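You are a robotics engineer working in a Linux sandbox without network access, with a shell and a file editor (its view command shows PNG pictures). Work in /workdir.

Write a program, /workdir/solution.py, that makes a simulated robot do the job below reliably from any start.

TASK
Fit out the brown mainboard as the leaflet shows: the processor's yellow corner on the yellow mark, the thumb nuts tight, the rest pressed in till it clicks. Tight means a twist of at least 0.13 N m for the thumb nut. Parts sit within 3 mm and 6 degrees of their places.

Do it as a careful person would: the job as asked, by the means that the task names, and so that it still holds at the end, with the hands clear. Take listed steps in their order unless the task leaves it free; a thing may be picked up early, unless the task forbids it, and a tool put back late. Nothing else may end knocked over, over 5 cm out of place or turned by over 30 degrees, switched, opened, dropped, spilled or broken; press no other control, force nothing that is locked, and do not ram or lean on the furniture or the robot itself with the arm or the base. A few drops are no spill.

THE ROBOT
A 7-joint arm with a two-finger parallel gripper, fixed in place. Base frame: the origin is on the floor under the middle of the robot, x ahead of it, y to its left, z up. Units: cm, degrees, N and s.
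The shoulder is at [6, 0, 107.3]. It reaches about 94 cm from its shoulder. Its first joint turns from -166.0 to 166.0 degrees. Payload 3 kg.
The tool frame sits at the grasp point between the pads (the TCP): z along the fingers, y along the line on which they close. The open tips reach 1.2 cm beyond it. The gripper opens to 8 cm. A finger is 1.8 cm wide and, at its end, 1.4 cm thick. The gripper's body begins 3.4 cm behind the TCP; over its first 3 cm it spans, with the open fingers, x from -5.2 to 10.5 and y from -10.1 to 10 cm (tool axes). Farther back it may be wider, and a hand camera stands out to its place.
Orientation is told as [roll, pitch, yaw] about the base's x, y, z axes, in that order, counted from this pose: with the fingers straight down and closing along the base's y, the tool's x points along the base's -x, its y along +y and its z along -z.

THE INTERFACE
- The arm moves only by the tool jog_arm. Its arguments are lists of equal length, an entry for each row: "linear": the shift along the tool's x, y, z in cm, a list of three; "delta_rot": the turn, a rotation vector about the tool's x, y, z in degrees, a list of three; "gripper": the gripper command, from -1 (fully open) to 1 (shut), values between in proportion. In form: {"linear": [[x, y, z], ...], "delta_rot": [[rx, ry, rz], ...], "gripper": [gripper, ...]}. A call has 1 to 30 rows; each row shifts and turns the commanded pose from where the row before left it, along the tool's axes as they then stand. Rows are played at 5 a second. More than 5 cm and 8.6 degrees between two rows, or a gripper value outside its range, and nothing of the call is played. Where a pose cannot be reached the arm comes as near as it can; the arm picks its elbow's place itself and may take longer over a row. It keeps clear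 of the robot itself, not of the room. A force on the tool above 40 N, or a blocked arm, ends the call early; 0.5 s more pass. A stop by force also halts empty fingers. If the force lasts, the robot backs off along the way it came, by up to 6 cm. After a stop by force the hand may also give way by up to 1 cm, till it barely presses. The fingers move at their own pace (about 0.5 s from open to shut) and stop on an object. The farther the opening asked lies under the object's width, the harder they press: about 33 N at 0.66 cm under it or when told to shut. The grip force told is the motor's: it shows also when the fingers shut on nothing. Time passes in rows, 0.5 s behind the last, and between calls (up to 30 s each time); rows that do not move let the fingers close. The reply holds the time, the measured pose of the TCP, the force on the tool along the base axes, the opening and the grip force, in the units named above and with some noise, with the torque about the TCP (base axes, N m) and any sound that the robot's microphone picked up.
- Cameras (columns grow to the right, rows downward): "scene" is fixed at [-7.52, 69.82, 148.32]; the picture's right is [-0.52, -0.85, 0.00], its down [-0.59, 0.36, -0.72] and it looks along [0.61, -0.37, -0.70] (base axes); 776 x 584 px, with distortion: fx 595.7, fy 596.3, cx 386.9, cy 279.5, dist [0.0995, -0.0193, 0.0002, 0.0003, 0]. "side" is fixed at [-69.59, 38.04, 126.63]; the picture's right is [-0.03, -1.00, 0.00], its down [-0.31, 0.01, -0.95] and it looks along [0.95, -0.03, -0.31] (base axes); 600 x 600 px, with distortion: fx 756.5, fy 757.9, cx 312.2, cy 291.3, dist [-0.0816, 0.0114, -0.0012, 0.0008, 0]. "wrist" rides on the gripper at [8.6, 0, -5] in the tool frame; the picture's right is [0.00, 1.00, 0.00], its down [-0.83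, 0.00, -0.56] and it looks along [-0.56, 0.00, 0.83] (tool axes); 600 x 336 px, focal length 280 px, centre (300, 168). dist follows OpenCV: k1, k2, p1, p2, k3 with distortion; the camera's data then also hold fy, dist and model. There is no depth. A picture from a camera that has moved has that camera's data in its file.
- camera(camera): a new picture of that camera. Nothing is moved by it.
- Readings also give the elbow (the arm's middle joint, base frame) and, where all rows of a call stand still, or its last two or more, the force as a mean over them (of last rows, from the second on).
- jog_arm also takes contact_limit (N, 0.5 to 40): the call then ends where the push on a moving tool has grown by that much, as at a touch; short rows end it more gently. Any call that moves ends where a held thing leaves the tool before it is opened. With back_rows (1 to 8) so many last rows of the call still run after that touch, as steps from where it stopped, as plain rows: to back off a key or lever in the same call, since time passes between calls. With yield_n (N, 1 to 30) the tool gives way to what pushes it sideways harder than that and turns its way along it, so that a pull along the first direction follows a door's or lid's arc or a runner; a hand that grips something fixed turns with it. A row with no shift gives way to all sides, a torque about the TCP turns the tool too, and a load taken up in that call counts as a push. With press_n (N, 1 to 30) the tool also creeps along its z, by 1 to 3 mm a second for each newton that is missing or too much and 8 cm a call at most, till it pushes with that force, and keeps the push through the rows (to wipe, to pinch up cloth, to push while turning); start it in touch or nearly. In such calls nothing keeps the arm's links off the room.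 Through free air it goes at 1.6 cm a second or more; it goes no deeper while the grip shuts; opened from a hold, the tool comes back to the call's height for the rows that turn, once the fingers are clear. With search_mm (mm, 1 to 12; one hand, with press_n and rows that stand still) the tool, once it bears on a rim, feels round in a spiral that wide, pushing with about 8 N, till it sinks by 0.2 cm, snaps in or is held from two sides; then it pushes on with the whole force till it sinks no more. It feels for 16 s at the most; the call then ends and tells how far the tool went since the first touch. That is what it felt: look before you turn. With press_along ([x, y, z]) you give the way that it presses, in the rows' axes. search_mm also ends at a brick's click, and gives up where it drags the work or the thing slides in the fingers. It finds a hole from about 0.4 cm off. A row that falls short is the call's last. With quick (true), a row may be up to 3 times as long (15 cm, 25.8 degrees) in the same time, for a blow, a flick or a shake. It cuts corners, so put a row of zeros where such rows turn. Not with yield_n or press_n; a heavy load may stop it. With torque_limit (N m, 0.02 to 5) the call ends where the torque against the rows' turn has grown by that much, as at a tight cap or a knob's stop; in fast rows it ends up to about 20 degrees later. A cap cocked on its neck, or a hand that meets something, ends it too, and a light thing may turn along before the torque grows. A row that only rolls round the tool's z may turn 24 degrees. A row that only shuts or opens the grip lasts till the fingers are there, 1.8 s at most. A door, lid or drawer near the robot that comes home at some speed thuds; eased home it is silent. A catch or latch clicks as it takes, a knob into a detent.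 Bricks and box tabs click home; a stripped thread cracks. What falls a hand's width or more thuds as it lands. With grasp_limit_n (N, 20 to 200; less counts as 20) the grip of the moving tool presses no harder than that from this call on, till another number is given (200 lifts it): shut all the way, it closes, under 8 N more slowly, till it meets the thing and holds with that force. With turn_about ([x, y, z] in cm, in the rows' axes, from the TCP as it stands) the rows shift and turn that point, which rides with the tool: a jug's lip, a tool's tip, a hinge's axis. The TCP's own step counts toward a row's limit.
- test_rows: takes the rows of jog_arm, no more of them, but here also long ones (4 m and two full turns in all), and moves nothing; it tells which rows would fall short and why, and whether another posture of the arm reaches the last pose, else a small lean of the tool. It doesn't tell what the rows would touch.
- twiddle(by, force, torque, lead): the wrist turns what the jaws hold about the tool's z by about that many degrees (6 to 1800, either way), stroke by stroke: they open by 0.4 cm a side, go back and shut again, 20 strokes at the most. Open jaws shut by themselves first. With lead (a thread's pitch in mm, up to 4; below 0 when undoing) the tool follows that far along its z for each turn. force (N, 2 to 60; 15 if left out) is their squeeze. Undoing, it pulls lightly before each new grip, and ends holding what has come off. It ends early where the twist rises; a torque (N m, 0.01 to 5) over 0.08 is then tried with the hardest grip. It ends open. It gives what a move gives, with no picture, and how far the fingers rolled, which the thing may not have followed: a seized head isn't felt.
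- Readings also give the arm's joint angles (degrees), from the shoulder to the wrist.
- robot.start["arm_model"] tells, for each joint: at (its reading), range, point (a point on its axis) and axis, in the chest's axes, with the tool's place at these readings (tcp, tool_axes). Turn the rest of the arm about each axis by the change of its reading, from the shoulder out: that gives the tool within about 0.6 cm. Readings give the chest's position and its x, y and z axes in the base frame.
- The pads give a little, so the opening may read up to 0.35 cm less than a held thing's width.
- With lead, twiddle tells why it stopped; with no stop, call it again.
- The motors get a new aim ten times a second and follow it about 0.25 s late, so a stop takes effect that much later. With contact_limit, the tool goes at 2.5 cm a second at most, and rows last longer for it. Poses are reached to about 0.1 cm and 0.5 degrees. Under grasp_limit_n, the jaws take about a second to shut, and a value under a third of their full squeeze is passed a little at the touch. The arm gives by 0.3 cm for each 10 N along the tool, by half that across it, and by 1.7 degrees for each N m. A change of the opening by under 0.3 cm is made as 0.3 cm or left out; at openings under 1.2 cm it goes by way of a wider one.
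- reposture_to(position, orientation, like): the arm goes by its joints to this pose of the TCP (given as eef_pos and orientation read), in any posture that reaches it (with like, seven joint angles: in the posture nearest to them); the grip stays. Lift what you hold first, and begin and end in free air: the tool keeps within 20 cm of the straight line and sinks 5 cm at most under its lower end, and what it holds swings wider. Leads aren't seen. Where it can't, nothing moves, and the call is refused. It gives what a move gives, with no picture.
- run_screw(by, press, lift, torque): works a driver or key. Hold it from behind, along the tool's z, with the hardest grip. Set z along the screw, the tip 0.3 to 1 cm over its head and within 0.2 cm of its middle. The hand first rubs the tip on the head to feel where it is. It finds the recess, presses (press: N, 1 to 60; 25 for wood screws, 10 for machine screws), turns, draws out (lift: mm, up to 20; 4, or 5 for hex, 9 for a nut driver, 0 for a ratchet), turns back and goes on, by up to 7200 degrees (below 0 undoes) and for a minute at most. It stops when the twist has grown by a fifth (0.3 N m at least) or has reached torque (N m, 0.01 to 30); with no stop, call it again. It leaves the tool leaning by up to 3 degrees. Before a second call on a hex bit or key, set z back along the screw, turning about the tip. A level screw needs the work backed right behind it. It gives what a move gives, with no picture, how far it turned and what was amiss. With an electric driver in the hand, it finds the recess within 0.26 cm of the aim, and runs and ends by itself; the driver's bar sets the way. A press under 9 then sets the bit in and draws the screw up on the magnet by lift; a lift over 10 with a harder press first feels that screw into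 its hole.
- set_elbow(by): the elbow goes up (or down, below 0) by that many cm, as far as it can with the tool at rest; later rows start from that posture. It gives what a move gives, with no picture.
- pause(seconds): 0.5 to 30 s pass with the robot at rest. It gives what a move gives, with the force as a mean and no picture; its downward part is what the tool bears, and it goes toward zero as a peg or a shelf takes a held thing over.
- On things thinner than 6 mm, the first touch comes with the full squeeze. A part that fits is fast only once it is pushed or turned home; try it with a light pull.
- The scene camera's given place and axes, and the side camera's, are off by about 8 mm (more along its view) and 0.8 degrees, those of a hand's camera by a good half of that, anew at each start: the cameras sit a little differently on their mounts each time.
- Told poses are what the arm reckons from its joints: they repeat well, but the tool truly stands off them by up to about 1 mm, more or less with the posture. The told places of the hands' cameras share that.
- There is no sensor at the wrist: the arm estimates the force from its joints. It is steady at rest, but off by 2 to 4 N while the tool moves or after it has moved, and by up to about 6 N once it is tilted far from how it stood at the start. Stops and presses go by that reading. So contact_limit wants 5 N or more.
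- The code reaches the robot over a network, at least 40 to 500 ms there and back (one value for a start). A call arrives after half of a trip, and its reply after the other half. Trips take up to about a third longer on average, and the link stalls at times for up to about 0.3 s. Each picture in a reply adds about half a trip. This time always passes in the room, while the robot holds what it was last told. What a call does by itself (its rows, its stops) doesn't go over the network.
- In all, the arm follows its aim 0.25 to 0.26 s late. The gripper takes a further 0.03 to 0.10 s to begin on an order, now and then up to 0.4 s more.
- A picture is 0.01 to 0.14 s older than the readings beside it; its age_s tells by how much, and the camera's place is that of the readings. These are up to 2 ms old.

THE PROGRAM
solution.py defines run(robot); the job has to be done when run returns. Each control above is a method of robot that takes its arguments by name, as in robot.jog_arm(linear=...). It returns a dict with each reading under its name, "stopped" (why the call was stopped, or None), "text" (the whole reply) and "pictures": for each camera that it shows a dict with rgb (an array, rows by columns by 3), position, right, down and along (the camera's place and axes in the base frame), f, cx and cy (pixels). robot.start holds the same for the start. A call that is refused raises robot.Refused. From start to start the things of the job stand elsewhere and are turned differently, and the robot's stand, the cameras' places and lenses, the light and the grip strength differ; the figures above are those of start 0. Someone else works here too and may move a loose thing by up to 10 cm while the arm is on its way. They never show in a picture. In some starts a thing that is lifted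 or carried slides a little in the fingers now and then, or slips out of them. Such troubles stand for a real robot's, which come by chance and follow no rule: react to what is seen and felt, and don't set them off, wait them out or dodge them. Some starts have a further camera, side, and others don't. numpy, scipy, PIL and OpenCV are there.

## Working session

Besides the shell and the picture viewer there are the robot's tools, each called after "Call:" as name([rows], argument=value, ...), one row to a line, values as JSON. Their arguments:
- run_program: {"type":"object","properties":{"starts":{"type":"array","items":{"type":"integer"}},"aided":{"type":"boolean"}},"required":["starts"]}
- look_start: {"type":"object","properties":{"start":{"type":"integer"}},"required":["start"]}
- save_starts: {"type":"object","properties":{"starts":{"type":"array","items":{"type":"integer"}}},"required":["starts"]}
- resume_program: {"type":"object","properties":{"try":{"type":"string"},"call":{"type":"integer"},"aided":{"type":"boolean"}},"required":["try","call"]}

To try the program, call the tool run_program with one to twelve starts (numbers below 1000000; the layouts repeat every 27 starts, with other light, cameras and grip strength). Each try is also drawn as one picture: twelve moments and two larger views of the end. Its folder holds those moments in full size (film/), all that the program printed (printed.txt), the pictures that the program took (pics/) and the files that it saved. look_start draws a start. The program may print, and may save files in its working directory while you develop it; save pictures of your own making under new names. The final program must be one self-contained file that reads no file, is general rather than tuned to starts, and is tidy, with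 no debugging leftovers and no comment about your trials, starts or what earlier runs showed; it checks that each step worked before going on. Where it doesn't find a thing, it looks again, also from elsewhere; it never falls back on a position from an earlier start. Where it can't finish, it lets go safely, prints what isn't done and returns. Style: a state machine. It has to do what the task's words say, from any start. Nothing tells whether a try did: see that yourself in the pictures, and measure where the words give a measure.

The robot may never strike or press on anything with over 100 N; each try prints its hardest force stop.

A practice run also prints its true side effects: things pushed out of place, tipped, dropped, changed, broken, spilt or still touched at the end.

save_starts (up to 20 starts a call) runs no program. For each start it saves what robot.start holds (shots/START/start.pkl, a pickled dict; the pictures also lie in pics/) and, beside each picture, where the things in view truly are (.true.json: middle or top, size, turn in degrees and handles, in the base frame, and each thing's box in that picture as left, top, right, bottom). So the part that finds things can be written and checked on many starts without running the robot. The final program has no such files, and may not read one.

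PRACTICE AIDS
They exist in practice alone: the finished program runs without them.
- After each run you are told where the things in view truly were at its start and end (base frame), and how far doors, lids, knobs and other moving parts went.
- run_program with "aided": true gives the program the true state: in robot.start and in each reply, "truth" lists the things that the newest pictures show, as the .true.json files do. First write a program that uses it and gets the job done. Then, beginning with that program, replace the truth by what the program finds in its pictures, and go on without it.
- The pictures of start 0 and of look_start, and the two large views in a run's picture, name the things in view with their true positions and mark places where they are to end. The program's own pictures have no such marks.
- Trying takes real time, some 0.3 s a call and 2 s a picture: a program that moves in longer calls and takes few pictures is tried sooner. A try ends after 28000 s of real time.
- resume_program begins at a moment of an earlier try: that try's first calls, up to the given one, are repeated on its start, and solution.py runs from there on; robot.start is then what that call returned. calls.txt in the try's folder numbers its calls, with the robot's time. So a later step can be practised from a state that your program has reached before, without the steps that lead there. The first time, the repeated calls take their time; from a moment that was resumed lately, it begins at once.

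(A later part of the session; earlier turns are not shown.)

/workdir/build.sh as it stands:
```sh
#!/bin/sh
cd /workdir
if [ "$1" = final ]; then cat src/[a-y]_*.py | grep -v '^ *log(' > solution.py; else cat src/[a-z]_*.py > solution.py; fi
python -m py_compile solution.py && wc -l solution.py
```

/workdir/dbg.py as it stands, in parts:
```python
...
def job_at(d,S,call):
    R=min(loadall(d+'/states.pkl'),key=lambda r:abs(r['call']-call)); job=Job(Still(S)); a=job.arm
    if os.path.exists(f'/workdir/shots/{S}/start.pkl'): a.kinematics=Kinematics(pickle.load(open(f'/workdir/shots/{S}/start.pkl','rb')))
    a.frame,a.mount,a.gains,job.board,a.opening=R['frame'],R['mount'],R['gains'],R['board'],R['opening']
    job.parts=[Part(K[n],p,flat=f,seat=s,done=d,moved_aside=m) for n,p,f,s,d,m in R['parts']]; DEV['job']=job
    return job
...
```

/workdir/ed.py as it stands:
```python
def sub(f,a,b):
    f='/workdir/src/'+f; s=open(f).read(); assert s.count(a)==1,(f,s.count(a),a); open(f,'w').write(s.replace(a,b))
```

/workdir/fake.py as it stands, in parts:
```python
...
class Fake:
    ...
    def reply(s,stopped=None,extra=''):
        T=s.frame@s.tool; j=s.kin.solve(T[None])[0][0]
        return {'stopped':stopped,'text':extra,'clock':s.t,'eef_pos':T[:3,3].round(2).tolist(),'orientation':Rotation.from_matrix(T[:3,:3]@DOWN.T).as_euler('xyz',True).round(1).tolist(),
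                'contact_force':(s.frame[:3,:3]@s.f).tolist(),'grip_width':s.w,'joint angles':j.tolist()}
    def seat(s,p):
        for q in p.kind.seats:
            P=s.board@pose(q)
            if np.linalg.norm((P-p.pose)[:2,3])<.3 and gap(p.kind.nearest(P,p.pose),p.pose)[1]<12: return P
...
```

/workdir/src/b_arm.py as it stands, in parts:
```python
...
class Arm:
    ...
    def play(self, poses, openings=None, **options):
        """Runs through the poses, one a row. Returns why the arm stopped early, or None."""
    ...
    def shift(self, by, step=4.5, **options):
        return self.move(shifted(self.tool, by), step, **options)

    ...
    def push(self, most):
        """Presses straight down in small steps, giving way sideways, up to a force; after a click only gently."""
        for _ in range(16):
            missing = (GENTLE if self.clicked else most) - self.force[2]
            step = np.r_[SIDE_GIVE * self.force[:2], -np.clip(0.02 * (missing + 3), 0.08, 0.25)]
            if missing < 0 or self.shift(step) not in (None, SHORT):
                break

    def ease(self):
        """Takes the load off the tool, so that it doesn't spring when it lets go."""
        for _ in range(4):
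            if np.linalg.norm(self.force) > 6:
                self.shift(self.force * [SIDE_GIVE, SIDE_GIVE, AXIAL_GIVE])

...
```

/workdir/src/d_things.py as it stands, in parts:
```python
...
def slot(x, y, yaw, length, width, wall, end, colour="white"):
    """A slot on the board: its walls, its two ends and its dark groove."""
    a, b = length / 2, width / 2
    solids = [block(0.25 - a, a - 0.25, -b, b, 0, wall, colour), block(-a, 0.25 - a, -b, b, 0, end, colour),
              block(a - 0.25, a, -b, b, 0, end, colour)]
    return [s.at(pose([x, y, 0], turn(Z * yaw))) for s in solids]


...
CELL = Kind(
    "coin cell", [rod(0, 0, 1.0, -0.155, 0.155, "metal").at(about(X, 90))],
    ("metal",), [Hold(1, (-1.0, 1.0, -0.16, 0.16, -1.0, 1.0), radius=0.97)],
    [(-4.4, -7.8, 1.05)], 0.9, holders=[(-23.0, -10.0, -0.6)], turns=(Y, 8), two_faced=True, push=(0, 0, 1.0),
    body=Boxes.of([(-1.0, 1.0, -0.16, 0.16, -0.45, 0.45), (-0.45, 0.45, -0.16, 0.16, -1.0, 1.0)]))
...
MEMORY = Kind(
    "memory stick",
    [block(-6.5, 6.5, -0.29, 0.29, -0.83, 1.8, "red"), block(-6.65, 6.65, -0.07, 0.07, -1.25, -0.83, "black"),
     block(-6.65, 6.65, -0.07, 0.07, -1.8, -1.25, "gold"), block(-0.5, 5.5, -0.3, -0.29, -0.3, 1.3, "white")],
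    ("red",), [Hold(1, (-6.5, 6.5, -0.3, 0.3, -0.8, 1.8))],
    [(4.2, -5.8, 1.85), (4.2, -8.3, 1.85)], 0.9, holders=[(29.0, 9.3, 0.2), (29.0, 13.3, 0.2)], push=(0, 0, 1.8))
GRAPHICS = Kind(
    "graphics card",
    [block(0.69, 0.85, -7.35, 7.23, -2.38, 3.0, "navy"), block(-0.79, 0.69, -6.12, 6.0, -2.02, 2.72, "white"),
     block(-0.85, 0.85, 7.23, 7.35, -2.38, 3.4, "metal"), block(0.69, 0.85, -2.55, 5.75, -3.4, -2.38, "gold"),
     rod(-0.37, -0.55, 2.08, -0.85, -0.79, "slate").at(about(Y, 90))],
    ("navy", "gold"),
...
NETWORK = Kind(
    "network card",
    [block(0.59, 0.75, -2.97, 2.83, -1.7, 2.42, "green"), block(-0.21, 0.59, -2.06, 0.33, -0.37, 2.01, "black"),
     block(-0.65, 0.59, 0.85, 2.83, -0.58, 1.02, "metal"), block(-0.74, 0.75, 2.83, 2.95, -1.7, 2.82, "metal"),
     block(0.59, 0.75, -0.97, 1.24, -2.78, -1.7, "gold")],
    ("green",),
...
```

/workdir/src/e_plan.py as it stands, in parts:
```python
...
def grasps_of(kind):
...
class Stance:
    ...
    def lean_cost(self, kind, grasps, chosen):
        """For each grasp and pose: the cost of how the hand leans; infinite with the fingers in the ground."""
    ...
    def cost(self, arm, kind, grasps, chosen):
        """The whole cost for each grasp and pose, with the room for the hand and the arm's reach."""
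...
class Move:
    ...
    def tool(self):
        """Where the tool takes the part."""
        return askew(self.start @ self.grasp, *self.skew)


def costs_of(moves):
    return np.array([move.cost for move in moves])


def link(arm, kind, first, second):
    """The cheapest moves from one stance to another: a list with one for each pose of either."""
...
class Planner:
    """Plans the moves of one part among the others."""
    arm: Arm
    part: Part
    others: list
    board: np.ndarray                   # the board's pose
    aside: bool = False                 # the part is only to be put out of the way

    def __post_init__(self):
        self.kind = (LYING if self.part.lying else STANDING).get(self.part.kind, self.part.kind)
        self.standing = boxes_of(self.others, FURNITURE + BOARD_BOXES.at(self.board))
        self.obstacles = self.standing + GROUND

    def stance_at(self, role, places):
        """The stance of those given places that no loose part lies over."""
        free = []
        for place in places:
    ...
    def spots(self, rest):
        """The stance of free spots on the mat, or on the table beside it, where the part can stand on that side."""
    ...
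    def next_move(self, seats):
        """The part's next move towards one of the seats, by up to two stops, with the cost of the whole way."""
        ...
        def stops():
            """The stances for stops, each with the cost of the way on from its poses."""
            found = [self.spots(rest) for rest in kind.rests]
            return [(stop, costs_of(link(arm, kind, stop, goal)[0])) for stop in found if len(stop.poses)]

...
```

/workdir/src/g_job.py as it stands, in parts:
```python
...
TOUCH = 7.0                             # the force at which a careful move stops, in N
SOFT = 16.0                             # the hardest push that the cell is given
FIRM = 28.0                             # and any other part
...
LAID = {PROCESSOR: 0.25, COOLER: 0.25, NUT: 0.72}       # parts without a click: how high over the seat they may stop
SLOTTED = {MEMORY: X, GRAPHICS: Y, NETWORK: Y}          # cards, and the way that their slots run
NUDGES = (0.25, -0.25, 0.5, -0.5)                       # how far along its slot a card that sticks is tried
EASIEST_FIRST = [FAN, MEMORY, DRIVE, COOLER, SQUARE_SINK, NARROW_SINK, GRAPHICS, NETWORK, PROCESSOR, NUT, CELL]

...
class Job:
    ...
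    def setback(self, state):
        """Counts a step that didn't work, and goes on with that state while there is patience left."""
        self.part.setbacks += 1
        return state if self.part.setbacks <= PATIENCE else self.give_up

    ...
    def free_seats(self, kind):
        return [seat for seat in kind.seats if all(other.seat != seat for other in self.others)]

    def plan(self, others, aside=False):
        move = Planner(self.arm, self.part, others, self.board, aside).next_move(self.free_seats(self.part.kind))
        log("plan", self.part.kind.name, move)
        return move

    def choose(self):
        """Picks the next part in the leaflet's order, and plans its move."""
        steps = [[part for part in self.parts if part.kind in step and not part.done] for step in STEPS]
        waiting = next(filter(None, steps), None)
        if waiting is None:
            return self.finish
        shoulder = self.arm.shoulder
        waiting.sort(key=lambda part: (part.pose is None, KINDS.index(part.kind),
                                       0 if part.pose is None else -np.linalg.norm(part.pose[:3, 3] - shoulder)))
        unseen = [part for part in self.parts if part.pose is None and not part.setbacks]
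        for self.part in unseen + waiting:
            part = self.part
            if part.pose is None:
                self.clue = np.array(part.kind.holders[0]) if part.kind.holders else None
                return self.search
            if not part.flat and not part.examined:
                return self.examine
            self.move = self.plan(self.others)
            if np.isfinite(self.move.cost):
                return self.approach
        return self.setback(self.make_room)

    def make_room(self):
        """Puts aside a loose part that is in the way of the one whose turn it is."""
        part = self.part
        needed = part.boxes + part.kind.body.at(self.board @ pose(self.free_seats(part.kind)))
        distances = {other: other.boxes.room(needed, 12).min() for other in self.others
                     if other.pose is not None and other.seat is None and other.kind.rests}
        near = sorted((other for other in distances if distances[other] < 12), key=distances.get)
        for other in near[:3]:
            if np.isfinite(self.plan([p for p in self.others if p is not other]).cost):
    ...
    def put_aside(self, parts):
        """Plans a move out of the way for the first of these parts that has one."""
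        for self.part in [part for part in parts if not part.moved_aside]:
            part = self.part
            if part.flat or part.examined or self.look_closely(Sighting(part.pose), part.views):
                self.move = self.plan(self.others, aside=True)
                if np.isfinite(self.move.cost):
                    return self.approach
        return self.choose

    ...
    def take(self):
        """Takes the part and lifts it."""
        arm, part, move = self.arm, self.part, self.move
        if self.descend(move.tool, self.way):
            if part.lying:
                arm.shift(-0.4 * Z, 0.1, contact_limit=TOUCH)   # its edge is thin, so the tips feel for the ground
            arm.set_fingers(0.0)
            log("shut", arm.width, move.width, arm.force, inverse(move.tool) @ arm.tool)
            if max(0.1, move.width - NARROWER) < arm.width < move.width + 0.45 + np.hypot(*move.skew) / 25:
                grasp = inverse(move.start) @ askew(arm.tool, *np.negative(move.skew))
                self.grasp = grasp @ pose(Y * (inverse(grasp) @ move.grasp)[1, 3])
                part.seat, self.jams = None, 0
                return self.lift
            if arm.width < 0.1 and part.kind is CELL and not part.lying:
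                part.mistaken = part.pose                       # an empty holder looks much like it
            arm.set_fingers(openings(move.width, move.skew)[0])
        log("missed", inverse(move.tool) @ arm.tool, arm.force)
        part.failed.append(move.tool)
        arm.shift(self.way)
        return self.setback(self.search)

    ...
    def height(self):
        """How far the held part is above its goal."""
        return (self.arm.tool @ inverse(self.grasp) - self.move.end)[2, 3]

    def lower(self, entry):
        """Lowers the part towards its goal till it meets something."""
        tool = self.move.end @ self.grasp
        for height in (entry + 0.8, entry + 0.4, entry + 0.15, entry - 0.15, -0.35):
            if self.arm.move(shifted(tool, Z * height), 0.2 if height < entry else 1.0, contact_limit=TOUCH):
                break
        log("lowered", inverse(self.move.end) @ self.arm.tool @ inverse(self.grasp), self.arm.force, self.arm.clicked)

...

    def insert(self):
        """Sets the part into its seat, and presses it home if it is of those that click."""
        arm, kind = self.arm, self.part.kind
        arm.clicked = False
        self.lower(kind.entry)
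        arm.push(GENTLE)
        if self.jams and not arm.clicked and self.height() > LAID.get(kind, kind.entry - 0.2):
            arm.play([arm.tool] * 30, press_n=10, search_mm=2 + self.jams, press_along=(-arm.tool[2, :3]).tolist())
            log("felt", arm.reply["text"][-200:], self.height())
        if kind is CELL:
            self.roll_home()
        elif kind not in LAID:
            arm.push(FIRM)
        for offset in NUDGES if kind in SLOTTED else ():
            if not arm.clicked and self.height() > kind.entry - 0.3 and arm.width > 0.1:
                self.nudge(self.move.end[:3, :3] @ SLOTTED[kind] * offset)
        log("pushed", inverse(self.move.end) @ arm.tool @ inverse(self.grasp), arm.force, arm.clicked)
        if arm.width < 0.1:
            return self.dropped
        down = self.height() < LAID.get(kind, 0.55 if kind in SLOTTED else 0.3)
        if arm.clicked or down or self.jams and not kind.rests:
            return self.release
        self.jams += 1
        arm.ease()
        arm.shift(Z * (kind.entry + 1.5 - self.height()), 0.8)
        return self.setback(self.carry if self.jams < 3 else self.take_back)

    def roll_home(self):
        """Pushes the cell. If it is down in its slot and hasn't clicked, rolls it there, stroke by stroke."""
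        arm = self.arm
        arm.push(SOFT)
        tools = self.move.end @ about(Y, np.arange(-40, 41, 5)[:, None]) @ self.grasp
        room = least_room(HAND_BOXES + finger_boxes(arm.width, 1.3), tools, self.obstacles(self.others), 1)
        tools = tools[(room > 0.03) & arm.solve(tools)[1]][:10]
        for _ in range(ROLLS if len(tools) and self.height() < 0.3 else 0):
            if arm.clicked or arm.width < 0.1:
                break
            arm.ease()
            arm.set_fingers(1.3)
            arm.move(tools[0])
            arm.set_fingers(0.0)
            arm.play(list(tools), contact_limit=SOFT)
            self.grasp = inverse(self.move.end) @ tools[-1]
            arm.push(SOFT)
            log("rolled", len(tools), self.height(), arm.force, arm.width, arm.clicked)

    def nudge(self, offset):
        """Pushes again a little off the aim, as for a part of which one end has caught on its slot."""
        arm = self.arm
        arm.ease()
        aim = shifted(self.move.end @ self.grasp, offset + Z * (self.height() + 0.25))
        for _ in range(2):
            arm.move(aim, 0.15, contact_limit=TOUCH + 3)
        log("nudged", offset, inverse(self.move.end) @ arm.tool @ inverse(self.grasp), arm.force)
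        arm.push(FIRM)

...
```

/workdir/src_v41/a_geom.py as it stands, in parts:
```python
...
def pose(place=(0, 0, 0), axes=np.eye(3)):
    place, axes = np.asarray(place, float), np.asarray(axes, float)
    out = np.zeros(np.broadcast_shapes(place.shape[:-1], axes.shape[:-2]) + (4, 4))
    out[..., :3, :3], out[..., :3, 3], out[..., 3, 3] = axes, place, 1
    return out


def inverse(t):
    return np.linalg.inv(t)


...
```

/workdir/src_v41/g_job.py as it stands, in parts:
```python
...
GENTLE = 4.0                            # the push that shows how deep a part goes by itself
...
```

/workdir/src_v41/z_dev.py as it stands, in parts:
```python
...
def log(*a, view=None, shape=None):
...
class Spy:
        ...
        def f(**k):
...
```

```bash
cd /workdir && cat > t59.py <<'EOF'
import glob,re,sys,collections
import numpy as np
R=collections.defaultdict(list)
for d in sorted(glob.glob('runs/034_*')+glob.glob('runs/045_*')+glob.glob('runs/017_*')+glob.glob('runs/04[6-9]_*')):
    L=open(d+'/log.txt').read().split('\n')
    for i,l in enumerate(L):
        if '== insert ' in l:
            name=l.split('== insert ')[1].strip(); out=[]
            for m in L[i+1:]:
                if '==' in m: break
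                q=re.match(r'(\d+) t\d+ +(\w+) .*?\[([^\]]*)\]r\[[^\]]*\] \[([^\]]*)\] ?(\w*)',m)
                if q: out.append((int(q[1]),q[2],np.array(q[3].split(),float),np.array(q[4].split(),float),q[5][:1]))
            R[name].append((d[5:8]+'/'+d[14:],out))
for n,v in R.items():
    if n=='coin cell': continue
    lo=np.array([np.abs(o[0][2][2]) if n=='orange fan' else o[0][2][2] for d,o in v]); side=np.array([np.hypot(*o[-1][2][:2]) for d,o in v]); end=np.array([o[-1][2][2] for d,o in v])
    print(n,len(v),'low',np.percentile(lo,[0,10,50,90,100]).round(2),'side',np.percentile(side,[50,90,100]).round(2),'end',np.percentile(end,[0,10,50,90,100]).round(2))
    for (d,o),a,s in zip(v,lo,side):
        if a>np.median(lo)+.3 or s>.22 or len(o)>2: print('    ',d,' | '.join(f"{c} {w[:3]} {p} F{f[2]:.0f} {k}" for c,w,p,f,k in o))
EOF
python t59.py | cut -c1-260
```

```text
processor 36 low [-0.05  0.02  0.12  0.19  0.24] side [0.04 0.07 0.12] end [-0.05 -0.    0.1   0.16  0.22]
square heat sink 36 low [-0.09  0.04  0.08  0.15  0.16] side [0.04 0.07 0.13] end [-0.33 -0.15 -0.06 -0.01  0.08]
narrow heat sink 36 low [-0.01  0.06  0.14  0.24  0.4 ] side [0.04 0.07 0.1 ] end [-0.17 -0.14  0.    0.05  0.11]
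blue drive 42 low [-0.04  0.02  0.07  0.15  0.36] side [0.09 0.26 0.45] end [-0.36 -0.21 -0.11 -0.05 -0.01]
     017/43 119 low [-0.06 -0.02  0.15] F2 F | 137 pus [-0.05  0.26 -0.02] F1 F
     017/43 178 low [-0.   -0.03  0.08] F1 F | 196 pus [-0.31  0.25 -0.14] F1 F
     017/43 284 low [-0.1  -0.01  0.02] F2 F | 302 pus [-0.16  0.25 -0.36] F6 F
     017/43 349 low [-0.03 -0.09  0.07] F2 F | 366 pus [-0.14  0.43 -0.18] F4 F
     017/43 478 low [-0.    0.02  0.1 ] F3 F | 500 pus [-0.06  0.27 -0.13] F4 F
finned cooler 34 low [-0.07 -0.03  0.    0.04  0.05] side [0.06 0.11 0.13] end [-0.13 -0.08 -0.05 -0.01  0.01]
thumb nut 136 low [0.4  0.46 0.51 0.57 0.89] side [0.05 0.08 0.12] end [0.4  0.46 0.5  0.55 0.68]
     017/31 269 low [0.02 0.01 0.89] F-0 F | 273 pus [-0.01  0.    0.49] F5 F
     017/38 259 low [0.06 0.01 0.83] F1 F | 265 pus [ 0.01 -0.08  0.5 ] F5 F
orange fan 34 low [0.1  0.11 0.15 0.37 0.71] side [0.06 0.1  0.13] end [-0.02 -0.01  0.02  0.07  0.58]
     045/87 334 low [ 0.   -0.04  0.71] F3 F | 339 pus [ 0.03 -0.04  0.57] F20 T
     045/90 313 low [-0.05 -0.02  0.7 ] F4 F | 317 pus [-0.03 -0.04  0.58] F23 T
memory stick 70 low [0.14 0.38 0.52 0.82 1.28] side [0.06 0.25 0.48] end [-0.5  -0.22 -0.12  0.05  0.97]
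     017/47 380 low [-0.15  0.13  1.08] F3 F | 393 pus [-0.17  0.25  0.94] F30 F
     017/47 403 low [-0.19  0.06  0.96] F3 F | 413 pus [-0.27 -0.12  0.89] F29 F
     017/47 422 low [-0.02  0.1   1.03] F2 F | 431 pus [-0.25  0.41  0.97] F29 F
     017/50 340 low [0.05 0.08 0.87] F-0 F | 348 pus [ 0.05  0.01 -0.12] F18 T
     017/72 363 low [-0.07  0.1   0.37] F3 F | 377 pus [-0.29  0.03 -0.12] F29 F
     034/54 492 low [-0.1   0.04  0.14] F0 F | 501 pus [-0.25 -0.02 -0.5 ] F29 F
     034/54 524 low [-0.17  0.04  0.15] F-1 F | 533 pus [-0.25  0.   -0.22] F28 F
     034/74 410 low [-0.16  0.02  0.46] F2 F | 415 pus [-0.27 -0.05 -0.02] F13 T
     045/81 412 low [-0.04  0.    1.28] F-1 F | 429 pus [-0.44 -0.04 -0.13] F28 F
     045/86 361 low [ 0.11 -0.02  0.87] F-0 F | 370 pus [ 0.13 -0.01 -0.15] F18 T
     045/89 391 low [0.04 0.03 0.86] F-1 F | 399 pus [ 0.03  0.02 -0.1 ] F10 T
graphics card 31 low [0.01 0.03 0.26 0.62 0.74] side [0.09 0.16 0.33] end [-0.37 -0.12 -0.06 -0.02  0.19]
     017/31 376 low [ 0.01 -0.03  0.58] F-1 F | 385 pus [-0.03 -0.09 -0.05] F18 T
     017/48 405 low [ 0.03 -0.03  0.6 ] F-1 F | 409 pus [-0.   -0.15 -0.04] F4 T
     034/55 453 low [ 0.06 -0.03  0.6 ] F1 F | 462 pus [ 0.06 -0.11 -0.05] F18 T
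     034/62 391 low [ 0.02 -0.03  0.57] F1 F | 401 pus [-0.02 -0.12 -0.07] F21 T
     034/78 493 low [-0.08 -0.03  0.6 ] F2 F | 505 pus [-0.19 -0.27  0.19] F29 F
     045/80 448 low [-0.02 -0.05  0.74] F-1 F | 454 pus [ 0.03 -0.16  0.02] F6 T
     045/82 451 low [ 0.03 -0.08  0.65] F0 F | 462 pus [-0.01 -0.18 -0.07] F17 T
     045/86 388 low [0.02 0.02 0.63] F-1 F | 398 pus [-0.02 -0.1  -0.07] F17 T
     045/88 481 low [ 0.04 -0.02  0.62] F1 F | 491 pus [ 0.02 -0.09 -0.04] F19 T
     045/90 384 low [ 0.02 -0.01  0.59] F-1 F | 393 pus [-0.04 -0.11 -0.12] F16 T
network card 30 low [-0.15 -0.07 -0.01  0.04  0.67] side [0.03 0.08 0.79] end [-1.37 -0.16 -0.12 -0.07  0.02]
     045/87 466 low [-0.12 -0.01  0.67] F3 F | 483 pus [-0.77 -0.18 -1.37] F15 F
```

```bash
cd /workdir && cat > t60.py <<'EOF'
import glob,re,sys,collections
import numpy as np
R=collections.defaultdict(list)
for d in sorted(glob.glob('runs/034_*')+glob.glob('runs/045_*')+glob.glob('runs/017_*')+glob.glob('runs/04[6-9]_*')):
    L=open(d+'/log.txt').read().split('\n'); P={}
    for l in open(d+'/replies.txt'):
        q=re.match(r'(\d+) jog.*eef_pos: \[(.*?)\].*contact_force: \[(.*?)\]',l)
        if q: P[int(q[1])]=(np.array(q[2].split(','),float),np.array(q[3].split(','),float),'snap' in l)
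    for i,l in enumerate(L):
        if '== insert ' in l:
            name=l.split('== insert ')[1].strip(); out=[]
            for m in L[i+1:]:
                if '==' in m: break
                q=re.match(r'(\d+) t\d+ +(\w+) .*?\[([^\]]*)\]r\[[^\]]*\] \[([^\]]*)\] ?(\w*)',m)
                if q: out.append((int(q[1]),np.array(q[3].split(),float)))
            a,b=out[0][0],out[-1][0]; z0=P[a][0][2]-out[0][1][2]
            tr=[(P[c][0][2]-z0,P[c][1][2],P[c][2],np.linalg.norm((P[c][0]-P[a][0])[:2])) for c in range(a,b+1)]
            h=lambda F:next((t[0] for t in tr if t[1]>F or t[2]),np.nan)
            R[name].append((d[5:8]+'/'+d[14:],h(4),h(8),h(12),h(16),max(t[1] for t in tr),max(t[3] for t in tr),any(t[2] for t in tr)))
for n in ('memory stick','graphics card','network card'):
    v=R[n]; A=np.array([r[1:7] for r in v]); print(n); print(np.nanpercentile(A,[0,10,50,90,100],axis=0).round(2))
    for r in v:
        if r[2]>.52 or not r[7]: print('   ',r[0],np.round(r[1:7],2),r[7])
EOF
python t60.py
```

```text
memory stick
[[ 6.000e-02 -7.000e-02 -2.200e-01 -2.200e-01  1.010e+01  2.000e-02]
 [ 3.800e-01  1.800e-01 -9.000e-02 -1.400e-01  1.299e+01  4.000e-02]
 [ 5.300e-01  3.700e-01  2.700e-01  1.000e-02  1.915e+01  7.000e-02]
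 [ 6.500e-01  5.200e-01  3.800e-01  2.900e-01  2.883e+01  1.700e-01]
 [ 1.090e+00  1.090e+00  1.010e+00  1.010e+00  3.110e+01  4.400e-01]]
    017/47 [ 1.09  1.09  0.99  0.98 30.2   0.14] False
    017/47 [ 0.98  0.98  0.95  0.95 28.6   0.44] False
    017/47 [ 1.08  1.03  1.01  1.01 29.2   0.29] False
    017/48 [ 0.47  0.13 -0.09 -0.14 29.2   0.15] False
    017/72 [ 0.65  0.54  0.4   0.28 28.1   0.13] True
    017/72 [ 0.41 -0.04 -0.12 -0.16 28.7   0.27] False
    034/54 [ 0.17 -0.07 -0.07 -0.07 28.8   0.19] False
    034/54 [ 0.19  0.08  0.05  0.03 28.1   0.09] False
    034/55 [ 0.32  0.17  0.08  0.08 29.1   0.14] False
    034/70 [ 0.28  0.2   0.18  0.15 28.5   0.07] False
    034/70 [ 0.61  0.53  0.37  0.34 25.7   0.09] True
    034/74 [ 0.34  0.21 -0.09 -0.12 29.7   0.14] False
    034/78 [ 6.20e-01  2.10e-01  2.00e-02 -1.00e-02  2.81e+01  1.10e-01] False
    034/79 [ 0.57  0.47  0.47  0.23 31.1   0.24] False
    034/79 [ 0.49  0.37  0.11  0.08 28.7   0.14] False
    045/81 [ 0.06 -0.03 -0.06 -0.06 28.1   0.41] False
    045/81 [ 0.38  0.21  0.21 -0.09 28.6   0.18] False
    045/82 [ 0.45  0.12 -0.08 -0.13 28.3   0.15] False
    045/87 [ 0.68  0.6   0.35  0.35 28.8   0.07] True
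    045/88 [ 0.7   0.57  0.41 -0.04 28.6   0.17] False
    045/88 [ 0.43  0.43  0.1   0.1  29.1   0.07] False
graphics card
[[-3.10e-01 -3.30e-01 -3.70e-01 -3.70e-01  4.00e+00  3.00e-02]
 [-5.00e-02 -1.00e-01 -1.20e-01 -1.20e-01  1.47e+01  4.00e-02]
 [ 1.00e-02 -3.00e-02 -5.00e-02 -5.00e-02  1.81e+01  7.00e-02]
 [ 1.40e-01  1.00e-02  1.00e-02 -3.00e-02  2.12e+01  1.30e-01]
 [ 5.90e-01  5.50e-01  4.70e-01  3.10e-01  2.93e+01  3.10e-01]]
    034/78 [ 0.56  0.51  0.47  0.31 29.3   0.31] False
    045/80 [0.59 0.55 0.02 0.02 8.3  0.12] True
network card
[[-1.500e-01 -2.400e-01 -2.400e-01 -2.400e-01  8.100e+00  2.000e-02]
 [-1.100e-01 -1.500e-01 -1.500e-01 -1.500e-01  9.000e+00  4.000e-02]
 [-6.000e-02 -1.000e-01 -1.100e-01 -1.100e-01  1.265e+01  5.000e-02]
 [ 2.000e-02 -4.000e-02 -5.000e-02 -5.000e-02  1.558e+01  7.000e-02]
 [ 6.800e-01  6.300e-01  6.100e-01  5.700e-01  2.740e+01  1.050e+00]]
    045/87 [ 0.68  0.63  0.61  0.57 27.4   1.05] False
```

```bash
cd /workdir && cat > t61.py <<'EOF'
from dbg import *
import time
j=job_at('runs/045_start87',87,499); j.part=p=next(q for q in j.parts if q.kind is NETWORK); print(j.arm.shoulder,p.pose.round(2))
P=Planner(j.arm,p,j.others,j.board); start=P.stance_at('start',[p.pose]); print(len(start.poses))
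g=grasps_of(NETWORK); every=np.arange(len(g.costs))
lc=start.lean_cost(NETWORK,g,every)[:,0]; ok=every[np.isfinite(lc)]; print(len(g.costs),len(ok))
ok=ok[::5]; c=start.cost(j.arm,NETWORK,g,ok)[:,0]; print(np.isfinite(c).sum())
goal=P.stance_at('seat',[j.board@pose(NETWORK.seats[0])])
for rest in NETWORK.rests:
    s=P.spots(rest); print(rest,len(s.poses))
    m=link(j.arm,NETWORK,start,s)[1]; a=costs_of(m); b=costs_of(link(j.arm,NETWORK,s,goal)[0]); print(a.min(),b.min(),(a+b).min())
    lc2=s.lean_cost(NETWORK,g,ok).min(1); print('both',(np.isfinite(c)&np.isfinite(lc2)).sum())
EOF
OMP_NUM_THREADS=1 python t61.py
```

```text
[-14.21 -53.84  32.27] [[ -0.91  -0.4   -0.03 -14.03]
 [ -0.4    0.91   0.07   6.35]
 [ -0.     0.07  -1.     0.97]
 [  0.     0.     0.     1.  ]]
1
111912 15118
500
[1. 0. 0.] 96
inf 8.275732177044421 inf
both 0
[0. 1. 0.] 96
inf 9.830763248533254 inf
both 0
```

```bash
cd /workdir && cp -r src src_v45 && cat > /tmp/e7.py <<'EOF'
import sys; sys.path.insert(0,'/workdir')
from ed import sub
sub('e_plan.py','''    aside: bool = False                 # the part is only to be put out of the way
''','''    aside: bool = False                 # the part is only to be put out of the way
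    more_rests: tuple = ()              # sides that it may be put down on though it isn't firm on them
''')
sub('e_plan.py','''found = [self.spots(rest) for rest in kind.rests]''','''found = [self.spots(rest) for rest in kind.rests + self.more_rests]''')
sub('g_job.py','''    def plan(self, others, aside=False):
        move = Planner(self.arm, self.part, others, self.board, aside).next_move(self.free_seats(self.part.kind))
''','''    def plan(self, others, **options):
        move = Planner(self.arm, self.part, others, self.board, **options).next_move(self.free_seats(self.part.kind))
''')
sub('g_job.py','''        """Plans a move out of the way for the first of these parts that has one."""
        for self.part''','''        """Plans a move out of the way for the first of these parts that has one."""
        stuck = self.part
        for self.part''')
sub('g_job.py','''                    return self.approach
        return self.choose

    # States: moving a part
''','''                    return self.approach
        self.part = stuck
        return self.choose if stuck.pose is None else self.relocate

    def relocate(self):
        """Plans to put a part that has no way on down in a free spot, with the side down that is down now."""
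        self.move = self.plan(self.others, aside=True, more_rests=(-self.part.pose[2, :3],))
        return self.approach if np.isfinite(self.move.cost) else self.choose

    # States: moving a part
''')
s=open('/workdir/src/g_job.py').read()
a=s.index('    def insert(self):'); b=s.index('    def roll_home(self):')
s=s[:a]+'''    def insert(self):
        """Sets the part into its seat, and presses it home if it is of those that click."""
        arm, kind = self.arm, self.part.kind
        arm.clicked = False
        self.lower(kind.entry)
        arm.push(PROBING if kind in SLOTTED else GENTLE)
        for offset in NUDGES if kind in SLOTTED else ():
            if self.caught():
                self.nudge(self.move.end[:3, :3] @ offset)
        if self.jams and self.caught():
            arm.play([arm.tool] * 30, press_n=10, search_mm=2 + self.jams, press_along=(-arm.tool[2, :3]).tolist())
            log("felt", arm.reply["text"][-200:], self.height())
        astride = kind in SLOTTED and self.caught()             # a firm push may tip it over then
        if kind is CELL:
            self.roll_home()
        elif kind not in LAID and (self.jams or not astride):
            arm.push(FIRM)
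        log("pushed", inverse(self.move.end) @ arm.tool @ inverse(self.grasp), arm.force, arm.clicked)
        if arm.width < 0.1:
            return self.dropped
        down = not astride and self.height() < (LAID | SLOTTED).get(kind, 0.3)
        if arm.clicked or down or self.jams and not kind.rests:
            return self.release
        self.jams += 1
        arm.ease()
        arm.shift(Z * (kind.entry + 1.5 - self.height()), 0.8)
        return self.setback(self.carry if self.jams < 3 else self.take_back)

    def caught(self):
        """Whether the held part has stopped on the rim of its seat."""
        arm, kind = self.arm, self.part.kind
        return not arm.clicked and arm.width > 0.1 and self.height() > (LAID | SLOTTED).get(kind, kind.entry - 0.2)

'''+s[b:]
s=s.replace('''        """Pushes again a little off the aim, as for a part of which one end has caught on its slot."""''','''        """Feels for the slot again a little off the aim."""''')
s=s.replace('''arm.force)
        arm.push(FIRM)

    def release''','''arm.force)
        arm.push(PROBING)

    def release''')
a=s.index('SLOTTED = {'); b=s.index('EASIEST_FIRST')
s=s[:a]+'''SLOTTED = {MEMORY: 0.65, GRAPHICS: 0.6, NETWORK: 0.4}   # cards: the height under which they are in their slots
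NUDGES = [size * way for size in (0.17, 0.33) for way in (X, -X, Y, -Y)] + [0.5 * X, -0.5 * X]  # where else to feel
'''+s[b:]
s=s.replace('''SOFT = 16.0 ''','''PROBING = 10.0                          # the push that takes a card into the mouth of its slot
SOFT = 16.0 ''')
open('/workdir/src/g_job.py','w').write(s)
EOF
python /tmp/e7.py && ./build.sh && sed -n 1,28p src/g_job.py && cat >> t61.py <<'EOF'
t=time.time(); p.examined=True; print(j.make_room().__name__, j.relocate().__name__, time.time()-t)
EOF
OMP_NUM_THREADS=1 python t61.py | tail -3
```

```text
2338 solution.py


# ---------------------------------------------------------------------------------------------
# The job, as a state machine
# ---------------------------------------------------------------------------------------------

TOUCH = 7.0                             # the force at which a careful move stops, in N
PROBING = 10.0                          # the push that takes a card into the mouth of its slot
SOFT = 16.0                             # the hardest push that the cell is given
FIRM = 28.0                             # and any other part
PULL = 28.0                             # the hardest pull
NARROWER = 0.8                          # how much narrower than planned a held part may prove
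STEADY = 19.0                           # the pull that is kept up on a part that is wedged
STROKES = 9                             # long turns of the wrist that run a nut down
TORQUES = (0.16, 0.15, 0.14, 0.14)      # the twists that it is then tried with, in N m
ROLLS = 12                              # strokes that take the cell all the way round
TWISTS = (0, 9, -9, 20, -20, 35, -35)   # how far a part may have turned in the fingers
PATIENCE = 7                            # how many setbacks a part may have
CLUTTER = Boxes.of([(-50, 46, -17, 17, TABLE, 5.4)])    # what parts may fill while they are not found
LAID = {PROCESSOR: 0.25, COOLER: 0.25, NUT: 0.72}       # parts without a click: how high over the seat they may stop
SLOTTED = {MEMORY: 0.65, GRAPHICS: 0.6, NETWORK: 0.4}   # cards: the height under which they are in their slots
NUDGES = [size * way for size in (0.17, 0.33) for way in (X, -X, Y, -Y)] + [0.5 * X, -0.5 * X]  # where else to feel
EASIEST_FIRST = [FAN, MEMORY, DRIVE, COOLER, SQUARE_SINK, NARROW_SINK, GRAPHICS, NETWORK, PROCESSOR, NUT, CELL]

# Views as (x, y) aimed at, distance, yaw and tilt.
TOUR = [((0, 0), 28, 0, 20), ((-8, 2), 17, -80, -20), ((-7, 3), 17, 0, 40), ((6, 0), 16, 0, -25),
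        ((8, 0), 17, 80, -20), ((6, -3), 17, 170, 10)]
SURVEY = [((22, -1), 26, 90, 15), ((29, -1), 33, 0, 20), ((35, -1), 26, -90, 20),
both 0
plan network card cost 22.9 skew (0, 0) w 5.9 at [ 0.65 -0.01 -1.37] lean 9 yaw 114 -> spot [-27.  11.   1.] lean 9 yaw 31
relocate approach 19.58884072303772
```

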